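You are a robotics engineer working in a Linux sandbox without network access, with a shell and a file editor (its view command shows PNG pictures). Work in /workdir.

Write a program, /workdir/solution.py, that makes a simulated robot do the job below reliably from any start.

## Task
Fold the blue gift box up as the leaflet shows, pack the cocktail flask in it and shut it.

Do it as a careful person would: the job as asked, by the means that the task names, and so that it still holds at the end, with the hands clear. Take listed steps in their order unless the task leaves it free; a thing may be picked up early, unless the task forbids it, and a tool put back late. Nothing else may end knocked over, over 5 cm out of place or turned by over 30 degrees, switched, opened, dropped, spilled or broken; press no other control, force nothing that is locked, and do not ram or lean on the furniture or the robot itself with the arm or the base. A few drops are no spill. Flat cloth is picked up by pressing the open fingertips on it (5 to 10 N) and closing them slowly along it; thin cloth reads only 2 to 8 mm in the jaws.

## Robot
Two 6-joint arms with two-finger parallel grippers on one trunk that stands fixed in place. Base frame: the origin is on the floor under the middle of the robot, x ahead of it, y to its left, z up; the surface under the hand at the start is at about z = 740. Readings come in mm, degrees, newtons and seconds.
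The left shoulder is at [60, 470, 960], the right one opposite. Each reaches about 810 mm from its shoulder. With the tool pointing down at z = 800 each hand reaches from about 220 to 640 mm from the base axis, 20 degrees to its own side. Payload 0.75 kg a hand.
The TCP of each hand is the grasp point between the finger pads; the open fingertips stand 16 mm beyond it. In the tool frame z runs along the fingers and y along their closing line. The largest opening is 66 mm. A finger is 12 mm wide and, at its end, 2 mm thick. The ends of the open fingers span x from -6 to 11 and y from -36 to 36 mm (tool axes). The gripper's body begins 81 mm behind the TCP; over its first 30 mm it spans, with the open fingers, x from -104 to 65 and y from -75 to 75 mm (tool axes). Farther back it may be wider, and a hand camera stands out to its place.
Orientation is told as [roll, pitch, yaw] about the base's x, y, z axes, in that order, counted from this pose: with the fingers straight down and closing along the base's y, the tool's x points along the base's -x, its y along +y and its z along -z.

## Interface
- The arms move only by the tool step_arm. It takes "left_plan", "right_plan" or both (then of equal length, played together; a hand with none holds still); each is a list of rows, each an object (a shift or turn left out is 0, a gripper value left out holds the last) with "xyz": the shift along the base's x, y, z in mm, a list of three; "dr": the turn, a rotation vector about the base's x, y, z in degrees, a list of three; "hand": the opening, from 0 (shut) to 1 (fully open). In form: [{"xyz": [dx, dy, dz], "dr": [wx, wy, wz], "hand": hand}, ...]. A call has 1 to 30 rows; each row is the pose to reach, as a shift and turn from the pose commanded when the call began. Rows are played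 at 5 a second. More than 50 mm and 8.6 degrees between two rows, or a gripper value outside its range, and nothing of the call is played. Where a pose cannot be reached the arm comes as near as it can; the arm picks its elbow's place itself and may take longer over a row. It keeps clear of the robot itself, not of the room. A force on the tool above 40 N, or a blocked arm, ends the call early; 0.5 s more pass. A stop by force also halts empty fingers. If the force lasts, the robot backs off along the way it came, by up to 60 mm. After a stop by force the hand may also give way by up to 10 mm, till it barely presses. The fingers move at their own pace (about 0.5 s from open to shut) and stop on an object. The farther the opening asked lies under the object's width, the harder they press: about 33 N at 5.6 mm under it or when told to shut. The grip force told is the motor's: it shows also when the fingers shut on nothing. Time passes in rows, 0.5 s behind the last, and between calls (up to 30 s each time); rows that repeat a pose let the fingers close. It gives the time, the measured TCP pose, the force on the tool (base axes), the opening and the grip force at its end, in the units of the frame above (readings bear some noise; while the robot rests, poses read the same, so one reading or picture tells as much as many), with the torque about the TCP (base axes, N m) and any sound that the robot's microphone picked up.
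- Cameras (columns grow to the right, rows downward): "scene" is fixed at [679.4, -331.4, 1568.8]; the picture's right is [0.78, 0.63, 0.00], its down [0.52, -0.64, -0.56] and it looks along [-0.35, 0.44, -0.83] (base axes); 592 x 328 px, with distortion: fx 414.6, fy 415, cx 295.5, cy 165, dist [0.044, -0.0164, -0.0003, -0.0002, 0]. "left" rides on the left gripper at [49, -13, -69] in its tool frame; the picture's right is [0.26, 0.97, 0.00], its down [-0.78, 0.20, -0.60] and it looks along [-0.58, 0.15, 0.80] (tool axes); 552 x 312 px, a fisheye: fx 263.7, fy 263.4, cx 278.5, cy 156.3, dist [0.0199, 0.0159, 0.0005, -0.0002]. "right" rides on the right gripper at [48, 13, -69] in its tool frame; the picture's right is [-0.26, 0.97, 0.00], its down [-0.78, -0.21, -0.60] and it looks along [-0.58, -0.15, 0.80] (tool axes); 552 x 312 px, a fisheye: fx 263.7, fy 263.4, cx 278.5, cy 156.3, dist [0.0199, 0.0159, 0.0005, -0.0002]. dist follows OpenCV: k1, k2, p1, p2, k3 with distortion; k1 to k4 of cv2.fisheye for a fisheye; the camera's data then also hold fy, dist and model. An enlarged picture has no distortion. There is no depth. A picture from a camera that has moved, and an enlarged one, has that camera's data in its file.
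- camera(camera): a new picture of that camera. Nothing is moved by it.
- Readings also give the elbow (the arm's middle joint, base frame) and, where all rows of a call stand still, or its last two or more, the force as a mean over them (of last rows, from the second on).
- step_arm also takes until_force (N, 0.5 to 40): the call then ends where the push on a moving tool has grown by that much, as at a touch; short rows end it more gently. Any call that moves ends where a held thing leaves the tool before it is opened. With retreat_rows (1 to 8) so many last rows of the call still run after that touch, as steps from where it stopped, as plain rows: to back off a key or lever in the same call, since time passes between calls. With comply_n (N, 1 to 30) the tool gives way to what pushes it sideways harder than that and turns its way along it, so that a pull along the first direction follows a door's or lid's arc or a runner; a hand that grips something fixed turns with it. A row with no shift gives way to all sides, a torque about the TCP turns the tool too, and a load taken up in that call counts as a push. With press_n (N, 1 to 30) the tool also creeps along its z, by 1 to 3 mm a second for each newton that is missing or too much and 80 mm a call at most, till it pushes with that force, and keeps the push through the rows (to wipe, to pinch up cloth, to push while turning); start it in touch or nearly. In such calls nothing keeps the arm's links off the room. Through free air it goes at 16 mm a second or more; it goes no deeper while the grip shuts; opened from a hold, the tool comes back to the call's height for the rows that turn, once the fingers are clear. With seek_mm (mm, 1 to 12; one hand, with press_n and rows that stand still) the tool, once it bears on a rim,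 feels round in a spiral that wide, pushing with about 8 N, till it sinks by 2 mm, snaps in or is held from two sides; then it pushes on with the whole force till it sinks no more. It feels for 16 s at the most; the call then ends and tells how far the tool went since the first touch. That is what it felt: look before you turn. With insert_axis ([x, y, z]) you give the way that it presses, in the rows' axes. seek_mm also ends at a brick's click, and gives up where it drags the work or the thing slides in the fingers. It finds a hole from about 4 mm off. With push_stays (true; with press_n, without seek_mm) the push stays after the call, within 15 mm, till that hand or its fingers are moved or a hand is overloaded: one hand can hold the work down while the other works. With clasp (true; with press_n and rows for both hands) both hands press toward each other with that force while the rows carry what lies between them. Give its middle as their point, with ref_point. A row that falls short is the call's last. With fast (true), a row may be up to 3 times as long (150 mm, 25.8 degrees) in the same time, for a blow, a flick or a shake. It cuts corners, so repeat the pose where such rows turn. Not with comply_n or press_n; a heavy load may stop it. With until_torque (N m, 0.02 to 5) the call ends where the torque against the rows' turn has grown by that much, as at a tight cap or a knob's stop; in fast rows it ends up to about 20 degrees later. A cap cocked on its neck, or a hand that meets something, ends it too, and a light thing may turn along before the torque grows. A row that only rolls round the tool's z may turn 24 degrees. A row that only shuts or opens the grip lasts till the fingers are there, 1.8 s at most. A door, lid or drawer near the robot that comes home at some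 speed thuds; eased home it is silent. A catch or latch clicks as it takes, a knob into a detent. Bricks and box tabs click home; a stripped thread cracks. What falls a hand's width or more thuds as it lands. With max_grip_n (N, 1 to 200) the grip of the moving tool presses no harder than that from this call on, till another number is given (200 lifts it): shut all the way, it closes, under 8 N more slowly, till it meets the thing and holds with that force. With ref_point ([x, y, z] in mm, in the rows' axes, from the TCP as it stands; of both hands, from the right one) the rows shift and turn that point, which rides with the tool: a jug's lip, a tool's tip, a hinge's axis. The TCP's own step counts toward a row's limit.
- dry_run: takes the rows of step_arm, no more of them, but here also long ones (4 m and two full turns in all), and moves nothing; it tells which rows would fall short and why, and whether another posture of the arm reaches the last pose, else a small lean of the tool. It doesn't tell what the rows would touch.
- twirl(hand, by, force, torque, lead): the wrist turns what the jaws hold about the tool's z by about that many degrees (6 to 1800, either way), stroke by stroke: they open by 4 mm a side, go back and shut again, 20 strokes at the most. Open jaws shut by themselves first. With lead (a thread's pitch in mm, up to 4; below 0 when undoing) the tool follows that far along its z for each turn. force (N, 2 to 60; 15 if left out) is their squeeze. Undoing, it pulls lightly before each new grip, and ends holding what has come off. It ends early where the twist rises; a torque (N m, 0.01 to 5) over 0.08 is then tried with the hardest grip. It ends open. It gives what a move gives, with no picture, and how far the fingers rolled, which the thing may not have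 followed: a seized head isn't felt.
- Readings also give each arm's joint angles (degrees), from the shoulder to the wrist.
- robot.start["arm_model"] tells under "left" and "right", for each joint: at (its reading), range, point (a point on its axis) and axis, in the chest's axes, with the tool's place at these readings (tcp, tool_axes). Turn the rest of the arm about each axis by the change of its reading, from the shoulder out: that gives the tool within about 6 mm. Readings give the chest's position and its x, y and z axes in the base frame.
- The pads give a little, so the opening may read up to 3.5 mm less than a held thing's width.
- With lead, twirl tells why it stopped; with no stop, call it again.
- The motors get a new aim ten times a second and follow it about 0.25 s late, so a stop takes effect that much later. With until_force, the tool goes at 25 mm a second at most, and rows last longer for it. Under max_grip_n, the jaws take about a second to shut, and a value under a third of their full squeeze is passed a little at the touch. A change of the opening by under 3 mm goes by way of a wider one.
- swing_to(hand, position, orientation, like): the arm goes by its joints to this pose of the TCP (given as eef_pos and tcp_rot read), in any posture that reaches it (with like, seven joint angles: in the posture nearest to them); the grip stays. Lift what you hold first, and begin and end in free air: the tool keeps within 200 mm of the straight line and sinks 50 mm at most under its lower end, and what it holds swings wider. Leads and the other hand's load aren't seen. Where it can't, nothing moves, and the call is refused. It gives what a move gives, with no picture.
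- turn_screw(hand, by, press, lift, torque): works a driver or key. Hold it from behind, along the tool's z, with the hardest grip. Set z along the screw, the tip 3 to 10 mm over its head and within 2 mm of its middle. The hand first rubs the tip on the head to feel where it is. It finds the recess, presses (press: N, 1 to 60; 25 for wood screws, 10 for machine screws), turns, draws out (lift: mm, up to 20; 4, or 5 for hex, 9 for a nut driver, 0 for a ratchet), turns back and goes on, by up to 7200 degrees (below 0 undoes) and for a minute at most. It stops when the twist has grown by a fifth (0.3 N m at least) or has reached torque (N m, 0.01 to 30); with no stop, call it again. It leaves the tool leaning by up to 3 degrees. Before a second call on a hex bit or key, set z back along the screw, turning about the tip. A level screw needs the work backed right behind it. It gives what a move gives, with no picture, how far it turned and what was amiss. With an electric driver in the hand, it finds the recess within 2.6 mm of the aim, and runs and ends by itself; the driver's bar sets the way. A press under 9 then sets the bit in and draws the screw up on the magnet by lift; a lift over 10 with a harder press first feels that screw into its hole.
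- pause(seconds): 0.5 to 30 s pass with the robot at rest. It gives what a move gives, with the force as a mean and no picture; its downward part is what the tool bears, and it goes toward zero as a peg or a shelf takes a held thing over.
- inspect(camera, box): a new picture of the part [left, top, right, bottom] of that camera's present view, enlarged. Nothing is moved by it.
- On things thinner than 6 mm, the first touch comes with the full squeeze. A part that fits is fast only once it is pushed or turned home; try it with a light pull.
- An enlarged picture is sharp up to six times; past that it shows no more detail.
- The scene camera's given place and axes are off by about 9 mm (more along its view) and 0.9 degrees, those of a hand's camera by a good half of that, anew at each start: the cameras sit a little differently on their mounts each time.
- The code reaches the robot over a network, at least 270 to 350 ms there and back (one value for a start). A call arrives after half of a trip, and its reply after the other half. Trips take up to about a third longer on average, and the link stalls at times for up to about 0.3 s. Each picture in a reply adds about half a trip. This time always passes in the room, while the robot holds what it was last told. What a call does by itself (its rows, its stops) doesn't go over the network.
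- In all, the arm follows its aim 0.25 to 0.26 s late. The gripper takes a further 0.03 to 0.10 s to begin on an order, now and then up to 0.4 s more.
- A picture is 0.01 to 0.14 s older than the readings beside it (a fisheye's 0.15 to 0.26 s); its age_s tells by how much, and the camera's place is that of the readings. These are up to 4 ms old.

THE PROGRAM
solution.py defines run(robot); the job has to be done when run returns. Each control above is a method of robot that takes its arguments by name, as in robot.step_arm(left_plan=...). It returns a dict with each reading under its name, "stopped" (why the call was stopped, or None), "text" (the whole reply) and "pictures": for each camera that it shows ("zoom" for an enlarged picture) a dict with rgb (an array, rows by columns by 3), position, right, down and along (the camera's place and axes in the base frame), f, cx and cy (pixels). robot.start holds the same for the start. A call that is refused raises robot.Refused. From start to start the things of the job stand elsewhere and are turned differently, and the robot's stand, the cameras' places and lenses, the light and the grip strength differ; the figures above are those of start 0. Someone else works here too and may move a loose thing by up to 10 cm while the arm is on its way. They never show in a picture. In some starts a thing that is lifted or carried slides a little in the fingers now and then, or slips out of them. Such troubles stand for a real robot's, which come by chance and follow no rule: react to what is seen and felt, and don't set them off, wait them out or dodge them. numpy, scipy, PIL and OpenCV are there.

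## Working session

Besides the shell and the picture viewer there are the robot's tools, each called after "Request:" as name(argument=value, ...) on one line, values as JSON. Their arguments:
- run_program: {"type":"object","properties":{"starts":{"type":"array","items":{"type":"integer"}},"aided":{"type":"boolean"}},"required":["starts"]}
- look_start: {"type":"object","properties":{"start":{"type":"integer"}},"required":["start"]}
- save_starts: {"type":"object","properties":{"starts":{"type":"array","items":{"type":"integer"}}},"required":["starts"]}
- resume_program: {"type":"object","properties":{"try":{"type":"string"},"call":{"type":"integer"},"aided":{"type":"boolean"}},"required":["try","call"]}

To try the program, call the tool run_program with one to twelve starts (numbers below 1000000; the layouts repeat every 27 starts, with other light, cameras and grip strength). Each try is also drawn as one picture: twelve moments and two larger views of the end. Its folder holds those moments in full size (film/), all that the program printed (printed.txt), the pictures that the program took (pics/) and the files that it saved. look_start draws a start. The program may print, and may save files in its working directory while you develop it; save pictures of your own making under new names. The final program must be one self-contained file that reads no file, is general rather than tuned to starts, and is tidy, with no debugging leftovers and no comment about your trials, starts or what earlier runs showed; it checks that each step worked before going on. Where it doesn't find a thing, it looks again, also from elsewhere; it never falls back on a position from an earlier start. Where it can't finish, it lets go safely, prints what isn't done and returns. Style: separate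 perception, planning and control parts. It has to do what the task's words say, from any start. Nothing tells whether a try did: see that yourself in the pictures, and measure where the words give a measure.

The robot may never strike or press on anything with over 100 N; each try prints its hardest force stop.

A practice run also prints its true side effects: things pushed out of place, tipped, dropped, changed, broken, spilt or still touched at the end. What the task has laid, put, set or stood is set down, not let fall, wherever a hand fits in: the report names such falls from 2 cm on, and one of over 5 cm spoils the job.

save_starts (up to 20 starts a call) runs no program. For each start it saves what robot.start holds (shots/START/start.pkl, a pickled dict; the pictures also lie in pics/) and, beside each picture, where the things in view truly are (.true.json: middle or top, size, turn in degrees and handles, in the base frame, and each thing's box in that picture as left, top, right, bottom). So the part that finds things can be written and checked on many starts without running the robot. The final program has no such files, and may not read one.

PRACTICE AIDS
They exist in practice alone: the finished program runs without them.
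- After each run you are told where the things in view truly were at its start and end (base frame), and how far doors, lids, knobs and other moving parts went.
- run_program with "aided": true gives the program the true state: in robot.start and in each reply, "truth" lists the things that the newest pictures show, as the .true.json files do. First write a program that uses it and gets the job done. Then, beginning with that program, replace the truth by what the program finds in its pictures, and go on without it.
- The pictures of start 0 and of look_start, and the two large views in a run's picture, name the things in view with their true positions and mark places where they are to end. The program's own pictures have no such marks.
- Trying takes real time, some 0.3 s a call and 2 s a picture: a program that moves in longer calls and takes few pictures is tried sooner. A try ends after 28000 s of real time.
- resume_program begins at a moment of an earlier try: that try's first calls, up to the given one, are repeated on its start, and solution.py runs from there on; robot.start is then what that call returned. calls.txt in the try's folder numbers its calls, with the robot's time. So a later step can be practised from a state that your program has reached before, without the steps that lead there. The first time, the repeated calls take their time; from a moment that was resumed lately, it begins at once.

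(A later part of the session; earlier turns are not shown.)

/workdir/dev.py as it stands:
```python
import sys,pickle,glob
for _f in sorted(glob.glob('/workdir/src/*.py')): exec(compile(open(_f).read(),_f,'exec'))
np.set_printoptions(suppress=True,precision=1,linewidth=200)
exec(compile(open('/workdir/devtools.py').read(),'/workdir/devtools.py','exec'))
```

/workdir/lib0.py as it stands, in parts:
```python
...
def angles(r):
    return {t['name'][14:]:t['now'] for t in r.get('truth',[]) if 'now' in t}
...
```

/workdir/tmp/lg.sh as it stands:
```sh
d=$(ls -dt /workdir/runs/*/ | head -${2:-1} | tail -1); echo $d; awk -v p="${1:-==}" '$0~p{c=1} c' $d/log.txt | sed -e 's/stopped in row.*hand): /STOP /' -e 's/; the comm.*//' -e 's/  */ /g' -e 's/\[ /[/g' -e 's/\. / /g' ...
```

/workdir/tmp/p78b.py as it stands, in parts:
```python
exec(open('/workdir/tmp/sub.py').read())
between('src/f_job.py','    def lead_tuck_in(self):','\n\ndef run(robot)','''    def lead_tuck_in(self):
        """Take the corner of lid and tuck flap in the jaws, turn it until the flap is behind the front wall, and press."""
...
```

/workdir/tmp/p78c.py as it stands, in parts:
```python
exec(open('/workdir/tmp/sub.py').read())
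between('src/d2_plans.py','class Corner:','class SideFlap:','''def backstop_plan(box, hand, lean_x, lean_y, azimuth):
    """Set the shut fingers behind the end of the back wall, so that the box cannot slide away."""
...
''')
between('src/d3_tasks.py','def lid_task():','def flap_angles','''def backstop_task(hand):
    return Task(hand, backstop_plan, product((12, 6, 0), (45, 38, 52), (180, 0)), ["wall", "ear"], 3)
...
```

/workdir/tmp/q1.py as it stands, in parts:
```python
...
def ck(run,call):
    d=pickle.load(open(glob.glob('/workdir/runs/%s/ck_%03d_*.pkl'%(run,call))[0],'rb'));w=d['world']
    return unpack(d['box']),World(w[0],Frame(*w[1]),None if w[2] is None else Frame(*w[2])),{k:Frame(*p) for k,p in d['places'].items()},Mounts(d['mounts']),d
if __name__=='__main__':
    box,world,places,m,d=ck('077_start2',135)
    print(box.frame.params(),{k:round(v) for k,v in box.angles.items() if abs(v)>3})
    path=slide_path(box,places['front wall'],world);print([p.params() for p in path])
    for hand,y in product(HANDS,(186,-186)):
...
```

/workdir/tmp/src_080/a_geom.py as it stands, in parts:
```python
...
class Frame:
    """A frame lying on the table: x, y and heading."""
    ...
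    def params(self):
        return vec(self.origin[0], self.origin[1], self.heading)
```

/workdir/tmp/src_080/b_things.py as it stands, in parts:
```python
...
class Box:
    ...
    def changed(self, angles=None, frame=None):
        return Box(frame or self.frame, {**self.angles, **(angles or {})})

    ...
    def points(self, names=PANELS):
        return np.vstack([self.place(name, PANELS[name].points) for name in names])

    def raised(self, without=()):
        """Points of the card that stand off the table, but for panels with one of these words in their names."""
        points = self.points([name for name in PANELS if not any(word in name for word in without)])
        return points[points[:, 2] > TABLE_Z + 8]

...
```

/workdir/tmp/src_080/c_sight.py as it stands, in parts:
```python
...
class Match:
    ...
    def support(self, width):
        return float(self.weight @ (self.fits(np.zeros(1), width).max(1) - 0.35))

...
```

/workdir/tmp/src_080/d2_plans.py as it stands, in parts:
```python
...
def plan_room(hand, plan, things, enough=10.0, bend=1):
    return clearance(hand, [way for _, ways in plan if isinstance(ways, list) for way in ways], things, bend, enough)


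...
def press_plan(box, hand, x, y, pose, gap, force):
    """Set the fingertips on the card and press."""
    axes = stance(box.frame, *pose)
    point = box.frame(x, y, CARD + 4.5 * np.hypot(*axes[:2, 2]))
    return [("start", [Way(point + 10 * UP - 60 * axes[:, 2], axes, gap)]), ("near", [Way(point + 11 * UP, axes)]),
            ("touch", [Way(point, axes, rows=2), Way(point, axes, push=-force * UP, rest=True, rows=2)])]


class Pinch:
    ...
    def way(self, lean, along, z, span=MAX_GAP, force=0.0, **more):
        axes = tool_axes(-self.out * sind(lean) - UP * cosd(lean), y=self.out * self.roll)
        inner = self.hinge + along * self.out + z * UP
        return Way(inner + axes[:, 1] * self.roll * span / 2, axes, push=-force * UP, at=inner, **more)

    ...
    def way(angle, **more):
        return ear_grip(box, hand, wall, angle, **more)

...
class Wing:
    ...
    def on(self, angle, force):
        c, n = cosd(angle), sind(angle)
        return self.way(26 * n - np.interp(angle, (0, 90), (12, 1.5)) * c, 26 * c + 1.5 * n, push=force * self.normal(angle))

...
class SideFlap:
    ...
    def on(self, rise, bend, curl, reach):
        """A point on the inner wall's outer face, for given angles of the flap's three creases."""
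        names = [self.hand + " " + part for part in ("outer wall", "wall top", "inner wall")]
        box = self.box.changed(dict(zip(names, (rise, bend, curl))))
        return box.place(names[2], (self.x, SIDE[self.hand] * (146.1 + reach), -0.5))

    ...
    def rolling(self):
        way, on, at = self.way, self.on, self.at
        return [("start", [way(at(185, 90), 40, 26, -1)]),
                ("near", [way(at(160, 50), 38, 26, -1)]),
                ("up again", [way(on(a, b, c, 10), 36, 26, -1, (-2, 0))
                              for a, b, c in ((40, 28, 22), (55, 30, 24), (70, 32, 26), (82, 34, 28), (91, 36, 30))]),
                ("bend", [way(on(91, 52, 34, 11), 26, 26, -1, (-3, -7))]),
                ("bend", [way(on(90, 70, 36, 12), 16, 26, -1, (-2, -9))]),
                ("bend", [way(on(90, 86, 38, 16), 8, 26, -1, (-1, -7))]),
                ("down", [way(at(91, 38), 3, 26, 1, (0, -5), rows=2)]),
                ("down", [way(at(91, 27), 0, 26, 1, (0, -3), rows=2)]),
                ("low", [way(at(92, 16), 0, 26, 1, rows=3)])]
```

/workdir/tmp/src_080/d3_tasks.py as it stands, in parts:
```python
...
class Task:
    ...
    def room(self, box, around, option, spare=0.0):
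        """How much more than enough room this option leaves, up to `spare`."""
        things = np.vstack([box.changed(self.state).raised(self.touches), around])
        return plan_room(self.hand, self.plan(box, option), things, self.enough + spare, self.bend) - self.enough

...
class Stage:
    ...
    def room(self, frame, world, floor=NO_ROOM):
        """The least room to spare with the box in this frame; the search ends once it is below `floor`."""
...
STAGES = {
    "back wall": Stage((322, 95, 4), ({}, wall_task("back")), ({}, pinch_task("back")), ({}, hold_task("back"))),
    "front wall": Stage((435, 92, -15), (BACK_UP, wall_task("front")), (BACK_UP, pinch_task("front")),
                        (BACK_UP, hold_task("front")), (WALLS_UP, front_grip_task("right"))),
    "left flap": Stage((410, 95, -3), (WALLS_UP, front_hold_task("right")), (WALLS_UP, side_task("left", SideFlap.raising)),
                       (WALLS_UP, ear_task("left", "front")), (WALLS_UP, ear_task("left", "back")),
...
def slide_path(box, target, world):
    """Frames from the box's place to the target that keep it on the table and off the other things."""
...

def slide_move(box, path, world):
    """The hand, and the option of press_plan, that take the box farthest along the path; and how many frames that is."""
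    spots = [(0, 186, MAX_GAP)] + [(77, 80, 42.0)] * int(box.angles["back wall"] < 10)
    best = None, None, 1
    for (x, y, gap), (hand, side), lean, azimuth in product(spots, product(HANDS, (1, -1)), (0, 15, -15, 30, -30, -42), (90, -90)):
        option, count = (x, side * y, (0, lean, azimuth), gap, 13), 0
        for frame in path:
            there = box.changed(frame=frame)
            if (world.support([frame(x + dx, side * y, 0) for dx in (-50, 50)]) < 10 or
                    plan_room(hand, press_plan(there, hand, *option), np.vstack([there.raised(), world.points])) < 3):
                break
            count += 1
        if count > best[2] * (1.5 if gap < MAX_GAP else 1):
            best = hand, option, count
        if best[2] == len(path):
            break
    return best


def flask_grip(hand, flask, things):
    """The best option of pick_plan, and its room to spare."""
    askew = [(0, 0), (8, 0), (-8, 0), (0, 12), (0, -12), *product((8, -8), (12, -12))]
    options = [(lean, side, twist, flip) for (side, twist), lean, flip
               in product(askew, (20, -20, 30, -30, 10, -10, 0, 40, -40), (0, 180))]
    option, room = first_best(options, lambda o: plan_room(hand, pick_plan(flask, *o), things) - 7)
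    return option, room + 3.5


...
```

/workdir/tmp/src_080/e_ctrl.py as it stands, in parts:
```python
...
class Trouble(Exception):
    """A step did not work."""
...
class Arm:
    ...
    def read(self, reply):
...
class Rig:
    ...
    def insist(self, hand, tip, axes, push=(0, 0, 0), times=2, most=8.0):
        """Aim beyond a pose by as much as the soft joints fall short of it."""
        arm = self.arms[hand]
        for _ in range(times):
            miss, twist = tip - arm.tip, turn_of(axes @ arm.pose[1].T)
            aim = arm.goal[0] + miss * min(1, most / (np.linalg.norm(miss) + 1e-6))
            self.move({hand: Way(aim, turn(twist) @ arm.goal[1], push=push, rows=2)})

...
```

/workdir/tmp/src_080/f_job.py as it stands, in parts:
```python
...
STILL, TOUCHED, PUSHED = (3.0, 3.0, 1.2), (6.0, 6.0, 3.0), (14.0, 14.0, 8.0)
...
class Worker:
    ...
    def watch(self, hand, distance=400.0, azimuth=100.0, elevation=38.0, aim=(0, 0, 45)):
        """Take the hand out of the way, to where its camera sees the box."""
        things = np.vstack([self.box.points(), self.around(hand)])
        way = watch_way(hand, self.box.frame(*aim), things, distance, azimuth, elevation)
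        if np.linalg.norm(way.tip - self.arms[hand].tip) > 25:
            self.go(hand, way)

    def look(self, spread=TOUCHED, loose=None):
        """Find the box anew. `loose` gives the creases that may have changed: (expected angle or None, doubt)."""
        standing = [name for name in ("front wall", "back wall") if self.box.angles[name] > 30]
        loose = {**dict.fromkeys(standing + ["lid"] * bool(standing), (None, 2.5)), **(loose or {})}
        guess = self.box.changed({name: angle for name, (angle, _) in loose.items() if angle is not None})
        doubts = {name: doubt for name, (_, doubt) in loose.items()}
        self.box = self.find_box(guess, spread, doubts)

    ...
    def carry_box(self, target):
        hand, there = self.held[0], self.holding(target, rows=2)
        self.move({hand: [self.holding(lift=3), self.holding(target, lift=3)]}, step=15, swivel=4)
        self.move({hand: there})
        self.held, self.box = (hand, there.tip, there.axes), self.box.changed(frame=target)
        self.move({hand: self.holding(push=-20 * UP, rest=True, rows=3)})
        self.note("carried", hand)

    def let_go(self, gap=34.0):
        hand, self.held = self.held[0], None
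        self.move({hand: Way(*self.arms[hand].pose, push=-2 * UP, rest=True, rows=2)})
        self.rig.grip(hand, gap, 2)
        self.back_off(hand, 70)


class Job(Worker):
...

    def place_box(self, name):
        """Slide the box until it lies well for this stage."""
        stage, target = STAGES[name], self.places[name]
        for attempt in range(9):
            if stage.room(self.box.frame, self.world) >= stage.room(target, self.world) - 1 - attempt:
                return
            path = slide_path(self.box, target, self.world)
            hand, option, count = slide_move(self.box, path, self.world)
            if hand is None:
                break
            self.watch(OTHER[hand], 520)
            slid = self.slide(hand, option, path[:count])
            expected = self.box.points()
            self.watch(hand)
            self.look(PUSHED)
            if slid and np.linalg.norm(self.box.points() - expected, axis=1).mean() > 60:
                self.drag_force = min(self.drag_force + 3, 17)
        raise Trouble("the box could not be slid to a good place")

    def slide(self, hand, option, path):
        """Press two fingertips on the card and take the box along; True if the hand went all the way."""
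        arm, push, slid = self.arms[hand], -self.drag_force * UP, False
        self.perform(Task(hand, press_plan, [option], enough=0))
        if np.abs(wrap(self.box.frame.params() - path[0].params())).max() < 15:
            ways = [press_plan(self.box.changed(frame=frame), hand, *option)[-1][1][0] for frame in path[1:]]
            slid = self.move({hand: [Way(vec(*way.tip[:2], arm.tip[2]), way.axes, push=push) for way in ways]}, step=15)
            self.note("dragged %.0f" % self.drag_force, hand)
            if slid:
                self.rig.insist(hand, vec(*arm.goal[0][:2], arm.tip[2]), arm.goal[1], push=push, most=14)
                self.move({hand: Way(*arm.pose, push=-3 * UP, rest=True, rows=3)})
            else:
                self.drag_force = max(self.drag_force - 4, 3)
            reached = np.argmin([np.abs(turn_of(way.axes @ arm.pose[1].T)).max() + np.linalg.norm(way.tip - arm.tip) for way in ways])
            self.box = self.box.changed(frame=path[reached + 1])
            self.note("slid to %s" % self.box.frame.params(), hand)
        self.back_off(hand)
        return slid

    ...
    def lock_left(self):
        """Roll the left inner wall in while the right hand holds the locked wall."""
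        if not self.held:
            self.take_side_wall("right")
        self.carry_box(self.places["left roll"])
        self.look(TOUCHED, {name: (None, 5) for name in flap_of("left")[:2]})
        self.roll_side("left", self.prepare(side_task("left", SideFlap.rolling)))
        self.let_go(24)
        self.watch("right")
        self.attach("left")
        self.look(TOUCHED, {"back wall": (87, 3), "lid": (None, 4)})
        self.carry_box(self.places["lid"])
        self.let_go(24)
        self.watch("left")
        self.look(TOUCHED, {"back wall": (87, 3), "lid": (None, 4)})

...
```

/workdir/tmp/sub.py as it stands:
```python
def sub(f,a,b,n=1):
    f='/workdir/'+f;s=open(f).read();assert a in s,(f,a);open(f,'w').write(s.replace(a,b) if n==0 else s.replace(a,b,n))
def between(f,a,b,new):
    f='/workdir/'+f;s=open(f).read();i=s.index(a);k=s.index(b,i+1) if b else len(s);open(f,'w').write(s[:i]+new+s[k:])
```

```bash
cd /workdir && cat > tmp/q7.py <<'EOF'
__name__='x';exec(open('/workdir/tmp/q1.py').read())
box,world,places,m,d=ck('077_start2',135)
path=slide_path(box,places['front wall'],world);print([p.params() for p in path])
print(world.outline.reshape(-1,2).round().tolist())
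for hand,(x,y,g) in product(HANDS,((0,186,66),(0,-186,66),(0,120,66),(0,-120,66),(-20,-60,66),(-20,60,66))):
    print(hand,x,y,'support',[round(world.support([box.frame(dx+x,y,0) for dx in(-w,w)])) for w in (50,36)],end=' ')
    best=[]
    for lean in (0,15,-15,30,-30,-42):
        for az in (90,-90):
            o=(x,y,(0,lean,az),g,13)
            r=[round(plan_room(hand,press_plan(box.changed(frame=f),hand,*o),np.vstack([box.changed(frame=f).raised(),world.points]))) for f in path]
            best.append((min(r[:4]),lean,az,r))
    print(sorted(best)[::-1][:2])
EOF
python3 tmp/q7.py; for s in 2 3 14 5 19 13; do echo == $s; sed -n '/== raise_wall_back/,/== prepare/p' runs/077_start$s/log.txt | grep -E 'dragged|slid to|== |LOOK|room' | sed -e 's/stopped in row.*hand): /STOP /' -e 's/; the comm.*//' -e 's/  */ /g' | grep -E -B1 -A2 'dragged' | cut -c1-140; done | head -90
```

```text
[array([300.7,  89.7,  12.2]), array([318.8,  88.1,   8.8]), array([336.8,  86.5,   5.4]), array([354.8,  84.9,   2. ]), array([372.9,  83.3,  -1.4]), array([390.9,  81.8,  -4.8]), array([408.9,  80.2,  -8.2]), array([427. ,  78.6, -11.6]), array([445.,  77., -15.])]
[[795.0, 140.0], [560.0, 615.0], [165.0, 615.0], [160.0, 500.0], [160.0, 45.0], [165.0, 35.0], [175.0, 20.0], [330.0, -135.0], [630.0, -430.0], [670.0, -430.0], [690.0, -420.0], [795.0, -315.0]]
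left 0 186 support [53, 66] [(-3, -15, -90, [-3, 8, 8, 8, 8, 8, 8, 8, 8]), (-5, -30, 90, [-5, -5, -5, -5, -5, -5, -5, -5, -5])]
left 0 -186 support [-5, 7] [(-5, 30, -90, [-5, -5, -5, -5, -5, -5, -5, -5, -99]), (-11, 30, 90, [-11, -11, -11, -11, -11, -11, -11, -11, -99])]
left 0 120 support [67, 80] [(-3, 15, -90, [-3, -1, -1, -1, -1, -1, -1, -1, -1]), (-5, 15, 90, [-5, 4, 4, 4, 4, 4, 4, 4, 4])]
left 0 -120 support [31, 43] [(-9, 15, 90, [-9, -9, -9, -9, -9, -9, -9, -9, -9]), (-9, 15, -90, [-9, -9, -9, -9, -9, -9, -9, -9, -9])]
left -20 -60 support [47, 59] [(9, 15, -90, [9, 9, 9, 9, 9, 9, 9, 9, 9]), (9, 0, 90, [9, 9, 9, 9, 9, 9, 9, 9, 9])]
left -20 60 support [60, 73] [(7, -30, 90, [7, 7, 7, 7, 7, 7, 7, 7, 7]), (5, -42, 90, [5, 5, 5, 5, 4, -99, -99, -99, -99])]
right 0 186 support [53, 66] [(-99, 30, 90, [-99, -99, -99, -99, -99, -99, -99, -99, -99]), (-99, 30, -90, [-99, -99, -99, -99, -99, -99, -99, -99, -99])]
right 0 -186 support [-5, 7] [(10, 15, -90, [10, 10, 10, 10, 10, 10, 10, 10, 10]), (10, 0, 90, [10, 10, 10, 10, 10, 10, 10, 10, 10])]
right 0 120 support [67, 80] [(-99, 30, 90, [-99, -99, -99, -99, -99, -99, -99, -99, -99]), (-99, 30, -90, [-99, -99, -99, -99, -99, -99, -99, -99, -99])]
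right 0 -120 support [31, 43] [(3, -15, -90, [3, 3, 3, 3, 3, 3, 3, 3, 3]), (3, -30, 90, [3, 3, 3, 3, 3, 3, 3, 3, 3])]
right -20 -60 support [47, 59] [(9, 0, 90, [9, 9, 9, 9, 9, 6, 4, -99, -99]), (9, 0, -90, [9, 9, 9, 9, 9, 6, 4, -99, -99])]
right -20 60 support [60, 73] [(5, -30, 90, [7, 7, 7, 5, 3, -99, -99, -99, -99]), (5, -30, -90, [6, 6, 6, 5, 3, -99, -99, -99, -99])]
== 2
65 LOOK sr [ 0.1 0. -0. ] 0.2s 
69 dragged 11 l [ -13. -187. 6.] e[27.4 3.4 0. ] 2.6 F[ 5. -10. 8.] g65.5 x=326 y=107 h=22 
72 slid to [314.8 96.3 14.6] l [ -14. -185. 6.] e[-1.5 0.1 0.1] 0.3 F[-3. 15. 3.] g66.0 x=315 y=97 h=18 
77 LOOK slr [-0.5 0.4 -0. ] 0.9s 
--
82 LOOK slr [-0.1 0.2 -0. ] 0.2s 
86 dragged 11 l [ 3. 187. 6.] e[0. 0. 0.] 0.0 F[ 3. -6. 3.] g66.0 x=307 y=93 h=14 STOP the force on the tool passed its limit at 40 N (the r
86 slid to [313.5 96. 13.6] l [ 3. 187. 6.] e[0. 0. 0.] 0.0 F[ 3. -6. 3.] g66.0 STOP the force on the tool passed its limit at 40 N (the rea
92 LOOK slr [-0.3 0.3 0.1] 0.9s 
== 3
52 LOOK sr [-0.1 -0.2 -0.1] 0.2s 
56 dragged 11 l [ -4. -187. 8.] e[25.3 4.1 0. ] 2.9 F[ 5. -8. 7.] g65.5 x=315 y=82 h=20 
59 slid to [320.5 75.8 9.8] l [ -5. -187. 9.] e[-0.2 0.1 0.1] 0.4 F[-3. 11. 3.] g66.1 x=308 y=75 h=17 
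64 LOOK slr [-0. -0.1 -0.1] 1.0s 
--
69 LOOK slr [-0. -0.1 -0.2] 0.2s 
73 dragged 11 l [ 1. 187. 6.] e[0. 0. 0.] 0.0 F[-1. -0. 4.] g65.8 STOP the force on the tool passed its limit at 40 N (the readings are from
73 slid to [312.6 77. 12.3] l [ 1. 187. 6.] e[0. 0. 0.] 0.0 F[-1. -0. 4.] g65.8 STOP the force on the tool passed its limit at 40 N (the rea
79 LOOK slr [-0.4 0.2 -0.2] 0.9s 
== 14
71 LOOK slr [-0.4 -0.6 -0. ] 0.2s 
75 dragged 11 l [ 13. 204. 4.] e[-7.7 -4. 0.2] 0.6 F[-3. -5. 8.] g65.4 x=376 y=83 h=24 
78 slid to [322. 95. 4.] l [ 12. 204. 4.] e[0.1 0.2 0. ] 0.1 F[-1. 1. 6.] g65.7 x=381 y=88 
83 LOOK slr [-0.1 -0.2 -0.1] 0.9s 
--
88 LOOK slr [ 0.1 -0. -0.1] 0.2s 
92 dragged 14 l [ 0. 183. 4.] e[-3.2 -3.6 0.3] 0.5 F[ 2. -7. 6.] g66.0 x=353 y=99 h=15 
95 slid to [322. 95. 4.] l [ 1. 183. 4.] e[-0.1 -0.1 0. ] 0.1 F[-3. 3. 3.] g65.9 y=105 h=13 
100 LOOK slr [-0. -0.7 -0.1] 1.1s 
--
105 LOOK slr [ 0.2 -0.4 -0.1] 0.3s 
109 dragged 14 l [ -0. 189. 4.] e[1. 7.2 0.2] 4.3 F[-8. 14. 30.] g65.7 x=337 y=101 h=8 
112 slid to [322. 95. 4.] l [ 0. 189. 4.] e[ 0.2 -0. 0. ] 0.0 F[ 2. -1. 4.] g66.0 x=318 y=94 h=2 
118 LOOK slr [ 0.2 -0.3 -0.1] 1.0s 
--
182 LOOK slr [ 0.2 -0.4 -0.2] bw-0 l+1 0.3s 
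186 dragged 14 l [ 2. 186. 3.] e[ -5.6 -11.8 -0.4] 1.1 F[-16. 1. 21.] g64.5 lbe=-25 bw=72 x=428 y=70 h=-17 
189 slid to [445. 77. -15.] l [ 3. 186. 3.] e[ 0.2 0.5 -0.1] 0.1 F[ 6. -1. 1.] g66.0 lbe=-27 low=-2 x=434 y=73 
194 LOOK slr [-0.3 -0.1 0. ] bw+1 l-1 1.1s 
== 5
66 LOOK sr [0.2 0.2 0. ] 0.2s 
71 dragged 11 l [ -25. -159. 7.] e[24.7 0.8 -0.8] 1.9 F[ 5. -10. 7.] g66.0 x=311 h=25 
74 slid to [322. 95. 4.] l [ -25. -159. 7.] e[-1.5 0.8 0.3] 0.6 F[-1. 3. 4.] g66.0 x=304 y=68 
79 LOOK slr [-0.5 0.5 -0. ] 0.9s 
--
83 LOOK sr [ 0.2 0.3 -0. ] 0.2s 
87 dragged 11 l [ -5. -182. 8.] e[12.9 3.4 0.2] 1.0 F[ 6. -12. 7.] g66.0 x=315 y=94 h=11 
90 slid to [322. 95. 4.] l [ -5. -182. 8.] e[-0.1 0.4 0.5] 0.2 F[-1. 4. 4.] g65.8 x=313 
95 LOOK slr [-0.8 0.6 -0. ] 1.3s 
--
142 LOOK sl [-0.8 -0.4 0. ] bw-1 l+1 0.2s 
146 dragged 11 r [ 0. -181. 4.] e[-20.7 16.1 0.1] 3.2 F[-11. -2. 16.] g65.0 bw=75 lbe=-28 x=384 y=95 h=-2 
149 slid to [445. 77. -15.] r [ -0. -181. 4.] e[-0.1 -0.1 0.2] 0.2 F[-1. -0. 4.] g66.0 x=415 y=79 h=-5 
154 LOOK slr [ 0. -0.2 0. ] bw-1 l+0 1.2s 
--
159 LOOK slr [0.1 0.6 0. ] bw-1 l+1 0.3s 
163 dragged 11 l [ -0. 190. 4.] e[-6.7 -3.7 0.2] 1.1 F[-15. 2. 20.] g64.5 bw=71 lbe=-24 low=-2 x=436 y=72 h=-15 
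166 slid to [445. 77. -15.] l [ -1. 190. 4.] e[ 0. -0.2 0.3] 0.1 F[ 1. -2. 5.] g65.3 x=441 
171 LOOK slr [0.2 0.4 0.1] bw-1 l+1 1.2s lbe=-26 
== 19
57 LOOK sr [ 0.2 -0.4 -0. ] 0.2s 
61 dragged 11 l [ -3. -189. 4.] e[33.4 2.7 0.3] 2.3 F[ 7. 13. 16.] g64.9 x=296 y=174 h=33 
64 slid to [287.6 160.2 26.1] l [ -3. -189. 4.] e[-0.1 -0.1 -0.2] 0.2 F[-0. -9. 4.] g65.6 x=288 y=163 h=30 
69 LOOK slr [-0.5 0.2 -0. ] 1.0s 
--
74 LOOK slr [-0.2 -0.4 0. ] 0.3s 
78 dragged 11 l [75. 80. 4.] e[ 3.2 8.7 -0. ] 1.6 F[-7. 13. 23.] g41.5 x=307 y=118 h=10 
81 slid to [302. 110. 9.] l [75. 80. 4.] e[-0.5 -0. -0. ] 0.1 F[-1. 2. -0.] g41.8 x=303 y=105 
86 LOOK slr [-1.3 -0. -0.1] 0.9s 
--
134 LOOK slr [-1. -0.4 -0.4] bw-1 l+1 0.3s 
138 dragged 11 l [ -1. 187. 5.] e[0. 0. 0.] 0.0 F[ 4. -4. 4.] g65.3 x=301 y=98 STOP the force on the tool passed its limit at 40 N (the read
138 slid to [314.3 94.3 4.7] l [ -1. 187. 5.] e[0. 0. 0.] 0.0 F[ 4. -4. 4.] g65.3 STOP the force on the tool passed its limit at 40 N (the r
144 LOOK slr [-1.1 -0.8 -0.3] bw-1 l+1 0.9s 
--
148 LOOK slr [-0.8 -0.7 -0.3] bw-0 l+1 0.3s 
152 dragged 7 l [ 3. 182. 4.] e[-2.1 -0.7 0.1] 0.5 F[-12. -0. 11.] g65.3 bw=74 lbe=-28 x=420 y=60 h=-22 
155 slid to [445. 47. -15.] l [ 2. 181. 4.] e[ 0. -0.1 0.1] 0.0 F[-2. -1. 1.] g65.6 x=423 y=58 
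160 LOOK slr [-1.3 -0.6 0. ] bw+0 l-0 1.0s 
== 13
116 LOOK sr [0.4 0.3 0.1] 0.2s 
120 dragged 11 l [ -2. -189. 9.] e[0. 0. 0.] 0.0 F[-4. -5. -0.] g65.9 x=300 h=77 STOP the force on the tool passed its limit at 40 N (the re
120 slid to [296. 148.9 73. ] l [ -2. -189. 9.] e[0. 0. 0.] 0.0 F[-4. -5. -0.] g65.9 STOP the force on the tool passed its limit at 40 N (th
126 LOOK slr [ 0.1 -0.1 0.1] 0.9s 
--
129 LOOK sr [ 0.2 -0.2 0.1] 0.2s 
133 dragged 7 l [ -27. -183. 7.] e[27.4 -3.8 -1.2] 1.8 F[ 5. 9. 12.] g66.0 x=314 y=84 h=38 
136 slid to [301.4 76.9 26. ] l [ -30. -183. 8.] e[-2.1 0.3 0.1] 0.4 F[-1. 3. 4.] g65.8 x=302 y=75 h=35 
141 LOOK slr [-0.4 0.5 0. ] 1.2s 
```

```bash
cd /workdir; grep -h -E ' dragged ' runs/076*/log.txt runs/077*/log.txt | sed -e 's/stopped in row.*hand): /STOP /' -e 's/; the comm.*//' -e 's/  */ /g' | awk '{print}' | grep -E '\[ ?(7[0-9]|8[0-9]|6[0-9])\. ' | cut -c1-130
```

```text
122 dragged l [76. 82. 4.] e[-5.1 2.2 -0.3] 1.1 F[-15. 11. 26.] g40.8 x=319 y=94 h=4 
121 dragged l [77. 83. 3.] e[ 2.3 10.2 -0.2] 2.1 F[-9. 14. 27.] g40.8 x=316 y=70 h=6 
150 dragged 7 l [78. 81. 4.] e[ 1.4 2.3 -0.2] 0.9 F[-7. 12. 19.] g41.3 x=304 y=50 h=10 
78 dragged 11 l [75. 80. 4.] e[ 3.2 8.7 -0. ] 1.6 F[-7. 13. 23.] g41.5 x=307 y=118 h=10 
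```

```bash
cd /workdir && cat > tmp/e1.py <<'EOF'
exec(open('/workdir/tmp/sub.py').read())
between('src/d3_tasks.py','def slide_move(','def flask_grip(','''def slide_move(box, path, world):
    """The hand, and the option of press_plan, that take the box along the path; and for how many frames. Or None."""
    edges = [(0, 186, MAX_GAP)] + [(77, 80, 42.0)] * int(box.angles["back wall"] < 10)
    return (farthest_slide(box, path, world, edges, 14, 3) or farthest_slide(box, path, world, edges, 0, 2)
            or farthest_slide(box, path, world, edges + [(0, 120, MAX_GAP), (-12, 70, 60.0)], 0, -3))


def farthest_slide(box, path, world, spots, margin, least):
    """The best slide by one of these spots that leaves a margin to the table's edge and the least room."""
    best = None, None, 1
    for (x, y, gap), (hand, side), lean, azimuth in product(spots, product(HANDS, (1, -1)), (0, 15, -15, 30, -30, -42), (90, -90)):
        option, count = (x, side * y, (0, lean, azimuth), gap, 13), 0
        for frame in path:
            there = box.changed(frame=frame)
            if (world.support([frame(x + dx, side * y, 0) for dx in (-36 - margin, 36 + margin)]) < 4 + margin / 2 or
                    plan_room(hand, press_plan(there, hand, *option), np.vstack([there.raised(), world.points])) < least):
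                break
            count += 1
        if count > best[2] * (1.5 if gap < MAX_GAP else 1):
            best = hand, option, count
        if best[2] == len(path):
            break
    return best if best[0] else None


''')
between('src/f_job.py','    def place_box(self, name):','    def slide(self','''    def place_box(self, name):
        """Slide the box until it lies well for this stage."""
        stage, target = STAGES[name], self.places[name]

        def lacking():
            return stage.room(target, self.world) - stage.room(self.box.frame, self.world)

        for attempt in range(9):
            if lacking() <= max(1, attempt - 2):
                return
            path = slide_path(self.box, target, self.world)
            move = slide_move(self.box, path, self.world)
            if move is None:
                break
            hand, option, count = move
            self.watch(OTHER[hand], 520)
            slid = self.slide(hand, option, path[:count])
            expected = self.box.points()
            self.watch(hand)
            self.look(PUSHED)
            if slid and np.linalg.norm(self.box.points() - expected, axis=1).mean() > 60:
                self.drag_force = min(self.drag_force + 3, 17)
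        if lacking() > 8:
            raise Trouble("the box could not be slid to a good place")

''')
sub('src/f_job.py','''        self.carry_box(self.places["left roll"])
''','''        self.carry_box(self.places["left roll"])
        self.level_box()
''')
sub('src/f_job.py','''    def let_go(self, gap''','''    def level_box(self):
        """Make up for what the holding hand has given way under its push."""
        hand, tip, axes = self.held
        self.rig.insist(hand, self.arms[hand].tip, axes, push=-20 * UP, times=1)
        self.note("levelled", hand)

    def let_go(self, gap''')
sub('src/d2_plans.py','way(on(a, b, c, 10), 36, 26, -1, (-2, 0))','way(on(a, b, c, 12), 36, 26, -1, (-2, 0))')
sub('src/d2_plans.py','on(91, 52, 34, 11)','on(91, 52, 34, 12)')
EOF
python3 tmp/e1.py
cat > tmp/q8.py <<'EOF'
__name__='x';exec(open('/workdir/tmp/q1.py').read())
rng=np.random.default_rng(int(sys.argv[1]));n=bad=0;t=time.time()
for s in (2,3,5,14,18,19,25,7,13,0,9,16)[int(sys.argv[1])::2]:
  f=sorted(glob.glob('/workdir/runs/077_start%d/ck_*raise_wall_back.pkl'%s))[0];box,world,places,m,d=ck('077_start%d'%s,int(f.split('ck_')[1][:3]))
  out=[]
  for k in range(12):
    fr=Frame(*(places['back wall'].params()+rng.uniform(-1,1,3)*(28,35,16)))
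    for st,ang in(('back wall',{}),('front wall',{'back wall':78,'left back ear':-25})):
      if st=='front wall' and STAGES['back wall'].room(fr,world)<-14: continue
      b=Box(fr,ang);p=slide_path(b,places[st],world);mv=slide_move(b,p,world);n+=1
      if mv is None: bad+=1;out.append((st[0],fr.params()))
      elif abs(mv[1][1]) in(120,70): out.append('%s%d'%(st[0],mv[1][1]))
  print(s,out,flush=True)
print(n,bad,time.time()-t)
EOF
(python3 tmp/q8.py 0 & python3 tmp/q8.py 1; wait); for s in 9 0 16 25; do sed -n '/== lock_left/,/== pack/p' runs/077_start$s/log.txt | sed -e 's/  */ /g' | grep -E 'carried|LOOK|up again|low|rock|shut' | cut -c1-130 | head -9; echo; done
```

```text
3 []
2 []
5 []
14 ['f120']
18 []
19 []
25 []
13 ['f120']
7 ['f120']
0 []
9 []
119 0 6.517279863357544
16 []
125 0 7.434214115142822
316 carried r [-10. -85. 17.] e[-0.4 2.3 -0.4] 1.3 F[ 2. 2. 22.] g8.4 x=420 y=67 h=-13 
319 LOOK slr [0.3 0.3 0.2] fw+0 bw-4 l+5 low+3 lwt-5 0.3s 
322 up again l [-7. 89. 59.] e[3.6 2.7 2.6] 0.8 F[-6. 6. 5.] g25.8 low=90 lbe=90 lwt=49 lfe=90 
328 low l [-10. 77. 18.] e[ 0.7 -2.4 1.5] 0.6 F[ 1. -1. 5.] g25.8 riw=96 liw=61 
329 shut l [-10. 86. 17.] e[3.2 5.6 1. ] 0.2 F[-4. 3. 8.] g8.4 lwt=68 liw=112 
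330 rock 6 0 l [-10. 86. 17.] e[-0. -0.5 1. ] 0.5 F[ 3. -3. 6.] g8.4 
331 rock 14 10 l [-9. 86. 16.] e[0.1 0. 0.2] 2.4 F[-5. 6. 18.] g10.1 lwt=80 liw=101 heard: click
339 LOOK slr [ 0.6 1. -0.1] fw+0 bw-2 l+2 0.3s 
342 carried l [-9. 85. 15.] e[ 0.6 -1.2 -0.2] 0.7 F[ 3. -3. 19.] g8.4 x=436 y=53 h=3 

367 carried r [-11. -84. 16.] e[-3.3 1.4 -0.4] 2.4 F[ 4. 9. 17.] g8.4 x=415 y=66 h=-11 
370 LOOK slr [-0.3 1.7 0.2] fw+0 bw+0 l-0 low+5 lwt-4 0.4s 
373 up again l [-10. 89. 57.] e[1.6 2.1 0.7] 0.5 F[-7. 6. 6.] g25.8 lbe=90 low=90 lwt=49 lfe=90 
375 bend l [-18. 80. 44.] e[-6.4 -4.5 -6. ] 0.9 F[-5. 2. 5.] g26.4 low=87 lwt=94 liw=29 
378 down l [-12. 78. 26.] e[-0.7 -2. -1.2] 0.4 F[-5. 4. 5.] g25.8 low=89 liw=56 
379 low l [-12. 78. 15.] e[-0.4 -2.9 -0.7] 0.6 F[-2. 2. 6.] g25.8 liw=63 
380 shut l [-11. 85. 15.] e[ 3.4 3.4 -0.9] 0.4 F[-2. 2. 7.] g8.2 lwt=69 liw=111 rwt=86 x=417 y=63 
381 rock 6 0 l [-11. 85. 15.] e[ 0.1 -2.9 -0.8] 0.8 F[ 6. -5. 3.] g8.2 
382 rock 14 10 l [-11. 86. 14.] e[-0.4 -2. -1.5] 2.4 F[-10. 11. 21.] g10.0 lwt=79 liw=102 

320 carried r [-10. -84. 17.] e[-2.5 2.5 -0.2] 1.1 F[ 2. 3. 22.] g8.4 riw=98 x=416 y=67 h=-12 t=2 
323 LOOK slr [ 1.1 -1.7 0.3] fw-0 bw-2 l+3 low+2 lwt+4 0.3s 
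326 up again l [-8. 85. 58.] e[2.1 1.1 1.5] 0.8 F[-7. 4. 5.] g26.0 low=90 lbe=90 lwt=52 liw=21 lfe=90 t=0 
329 bend l [-15. 77. 38.] e[-5.6 -0.7 -5.6] 1.0 F[-7. 4. 6.] g26.4 low=88 lwt=97 liw=39 
332 low l [-8. 77. 18.] e[ 1.4 -0.4 2.3] 0.3 F[ 0. -0. 5.] g26.4 liw=60 
333 shut l [-8. 85. 18.] e[3.3 7.1 1.5] 0.5 F[-1. 4. 8.] g8.4 low=90 lwt=70 liw=110 
334 rock 6 0 l [-8. 85. 17.] e[0. 0.9 1.5] 0.1 F[ 3. -1. 7.] g8.4 
335 rock 14 10 l [-8. 86. 17.] e[0. 1.9 0.5] 2.3 F[-9. 9. 23.] g10.4 lwt=80 liw=100 heard: click
343 LOOK slr [ 0.4 0.5 -0.4] fw+1 bw+0 l+0 0.2s riw=92 

399 carried r [-10. -84. 16.] e[-0.1 1. -0.1] 1.6 F[ 2. -4. 19.] g8.5 rwt=82 x=421 y=65 h=-12 
402 LOOK slr [-0.4 0.9 0.7] fw+0 bw+1 l-1 low+3 lwt-7 0.3s riw=98 
405 up again l [-11. 87. 58.] e[2. 1.3 1.6] 0.4 F[-7. 5. 5.] g25.8 lbe=90 low=90 lwt=50 lfe=90 riw=96 liw=15 
411 low l [-13. 77. 18.] e[-0.3 -2.4 1.6] 0.7 F[-1. -1. 5.] g26.3 riw=94 liw=60 
412 shut l [-12. 82. 17.] e[1.7 1.9 1.1] 0.2 F[-4. 1. 11.] g15.4 lwt=73 liw=98 h=-14 
413 rock 6 0 l [-12. 85. 17.] e[ 0.8 -1. 0.9] 0.8 F[ 6. -4. -1.] g8.6 lwt=71 rwt=88 liw=109 x=423 y=63 
414 rock 14 10 l [-12. 86. 16.] e[-0.2 0.1 -0.1] 1.0 F[-7. 7. 21.] g10.7 lwt=80 liw=100 heard: click
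422 LOOK slr [-0.5 0.9 -0.1] fw+1 bw+1 l-0 0.3s riw=92 
425 carried l [-13. 85. 15.] e[-0.5 -2. -0.2] 0.5 F[ 2. 0. 16.] g8.5 x=436 y=52 h=3 
```

```bash
cd /workdir && cat mock.py | head -70; (seq 0 26 | xargs -P 2 -I{} sh -c 'OMP_NUM_THREADS=1 timeout 300 python3 mock.py {} 2>&1 | tail -2 | tr "\n" " "; echo' > tmp/mock_all.txt 2>&1 &) ; sed -n 1,40p src/a_geom.py
```

```text
# offline kinematic stand-in for the robot: python3 mock.py START [file]
import sys,pickle,json,os,copy,runpy
exec(open('/workdir/dev.py').read())
class Mock:
    class Refused(Exception): pass
    def __init__(s,st,grip=None):
        d='/workdir/shots/%d/'%(st%27);s.start=pickle.load(open(d+'start.pkl','rb'))
        s.start['truth']=json.load(open(d+'pics/000_scene.true.json'))['things']
        s.a={h:Arm(h) for h in HANDS};s.t=0;s.n=0;s.trace=[]
        for a in s.a.values(): a.read(s.start);a.restart();a.hand_cmd=1
    def reply(s):
        r={'stopped':None,'text':'','t':s.t,'truth':s.start['truth'],'pictures':{}};s.n+=1
        for h,a in s.a.items():
            p,R=forward(h,a.q);q=np.degrees(a.q);q[[0,3,5]]*=-SIDE[h]
            r.update({h+'_eef_pos':p-16*R[:,2],h+'_tcp_rot':to_rpy(R),h+'_joint angles':np.insert(q,2,0),h+'_finger_gap':a.gap,h+'_ft_force':np.zeros(3),h+'_torque':np.zeros(3),h+'_finger_force':0})
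        return r
    def go(s,a,p,R,near=None):
        q=inverse(a.hand,p,R,a.q if near is None else near)
        if q is None: print('MOCK: out of reach',a.hand,p);return
        q=q-a.sag(q);a.q=q-np.clip(q-a.q,-FRICTION,FRICTION)
    def step_arm(s,left_plan=None,right_plan=None,**k):
        n=len(left_plan or right_plan);assert n<=30
        last={h:(np.zeros(3),np.eye(3)) for h in HANDS};base={h:s.a[h].command for h in HANDS}
        for i in range(n):
            for h,pl in zip(HANDS,(left_plan,right_plan)):
                if not pl: continue
                a=s.a[h];r=pl[i];d=np.array(r.get('xyz',(0.,0,0)));T=turn(r.get('dr',(0,0,0)));m=3 if k.get('fast') else 1
                if np.linalg.norm(d-last[h][0])>50*m or np.linalg.norm(turn_of(T@last[h][1].T))>8.6*m: raise s.Refused('row too long %s %d'%(h,i))
                last[h]=d,T;R=T@base[h][1];p=base[h][0]-16*base[h][1][:,2]+d+16*R[:,2]
                s.go(a,p,R);a.command=p,R
                if 'hand' in r:a.gap=66*r['hand']
            s.trace.append((s.n,{h:(a.q.copy(),a.gap) for h,a in s.a.items()}))
        s.t+=.2*n+.9;return s.reply()
    def swing_to(s,hand,position,orientation,like):
        a=s.a[hand];R=from_rpy(orientation);p=np.array(position)+16*R[:,2];q=np.radians(np.delete(like,2));q[[0,3,5]]*=-SIDE[hand]
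        s.go(a,p,R,q);a.command=p,R;s.t+=2;return s.reply()
    def restore(s,g):
        for h,a in g.arms.items(): vars(s.a[h]).update(copy.deepcopy(vars(a)))
        if os.path.exists('/workdir/tmp/mockbox.txt'): s.setbox(*eval(open('/workdir/tmp/mockbox.txt').read()))
        g.reply=s.reply()
    def setbox(s,p,ang={}):
        s.ang={**getattr(s,'ang',{}),**ang};s.start['truth']=[dict(name='blue gift box',centre=[p[0],p[1],741],yaw=p[2]-90,tilt=0)]+[dict(name='blue gift box '+k,now=v) for k,v in s.ang.items()]
    def pause(s,seconds): s.t+=seconds;return s.reply()
    def camera(s,camera,**k):
        r=s.reply();r['pictures']={camera:s.start['pictures'][camera],'zoom':s.start['pictures'][camera]};return r
    inspect=camera
if __name__=='__main__':
    st=int(sys.argv[1]);d='/tmp/mock_start%d'%st;os.system('rm -rf '+d);os.makedirs(d,exist_ok=True);os.chdir(d)
    m=Mock(st);truth=m.start['truth'];LEAF=pickle.load(open('/workdir/tmp/leaf.pkl','rb'));m.reply0=m.reply
    def rep():
        r=m.reply0();r['truth']=[];return r
    m.reply=rep;j=Job(m);B=tbox();TRUE.frame=None;TRUE.angles={}
    Job.calibrate=staticmethod(lambda shots,box:(Mounts(),B,1.0))
    def fw(j,views):
        f=TRUE.flask;ff=Frame(*f['centre'][:2],f['yaw']);turned=LEAF[st][2]>-70
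        j.world=World(np.array([[[120,146]],[[800,-424]],[[800,620]],[[120,620]]] if turned else [[[190,-480]],[[800,-480]],[[800,620]],[[190,620]]],'f4'),Frame(*LEAF[st]),ff)
    Job.find_world=fw;Job.expect_grip=lambda *a:0;Job.has_flask=lambda *a:True;Job.flask_is_packed=lambda j:True
    _p=Job.pinch_ear;Job.pinch_ear=lambda *a:_p(*a) or True
    _r=Worker.run
    def run_(j,hand,steps):
        _r(j,hand,steps);names=[n for n,_ in steps]
        if 'gripped' in names: j.arms[hand].gap=max(j.arms[hand].gap,2)
        if 'shut' in names: j.rig.clicks+=1
        if 'drawn' in names and j.world.flask and hand=='left' and j.box.angles['back wall']<5: f=j.world.flask;j.world=j.world.with_flask(Frame(f.origin[0]-35,f.origin[1]+25,f.heading-45))
    Worker.run=run_
    attempt(j.do);print('MOCK %d: %d calls %.0f s'%(st,m.n,m.t))
from contextlib import suppress
from functools import lru_cache, partial
from itertools import product

import numpy as np
import cv2
from scipy.ndimage import map_coordinates
from scipy.optimize import least_squares
from scipy.spatial.distance import cdist
from scipy.spatial.transform import Rotation

# ----------------------------------------------------------------------------
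# Geometry and kinematics (mm; angles in degrees unless they are joint angles)
# ----------------------------------------------------------------------------
HANDS = ("left", "right")
SIDE = {"left": 1, "right": -1}
OTHER = {"left": "right", "right": "left"}
TABLE_Z = 740.0
UP = np.array([0.0, 0.0, 1.0])
TIP = 16.0
MAX_GAP = 66.0
TOOL_DOWN = np.diag([-1.0, 1.0, -1.0])
FLANGE = np.array([[0.0, 0, 1], [0, 1, 0], [-1, 0, 0]])
JOINT_MIN = np.radians([-175, -104, 2, -175, -105, -175])
JOINT_MAX = np.radians([175, 70, 178, 175, 126, 175])
SAFE_MIN = np.radians([-165, -95, 24, -160, -98, -166])
SAFE_MAX = np.radians([165, 66, 165, 160, 120, 166])
STRAIGHT_WRIST = np.radians(12)
UPPER_ARM, FOREARM, HAND_LENGTH = (59.55, 0.0, 300.0), 300.0, 199.8 + TIP


def vec(*values):
    return np.array(values, float)


def unit(v):
    v = np.asarray(v, float)
    return v / (np.linalg.norm(v) + 1e-12)
```

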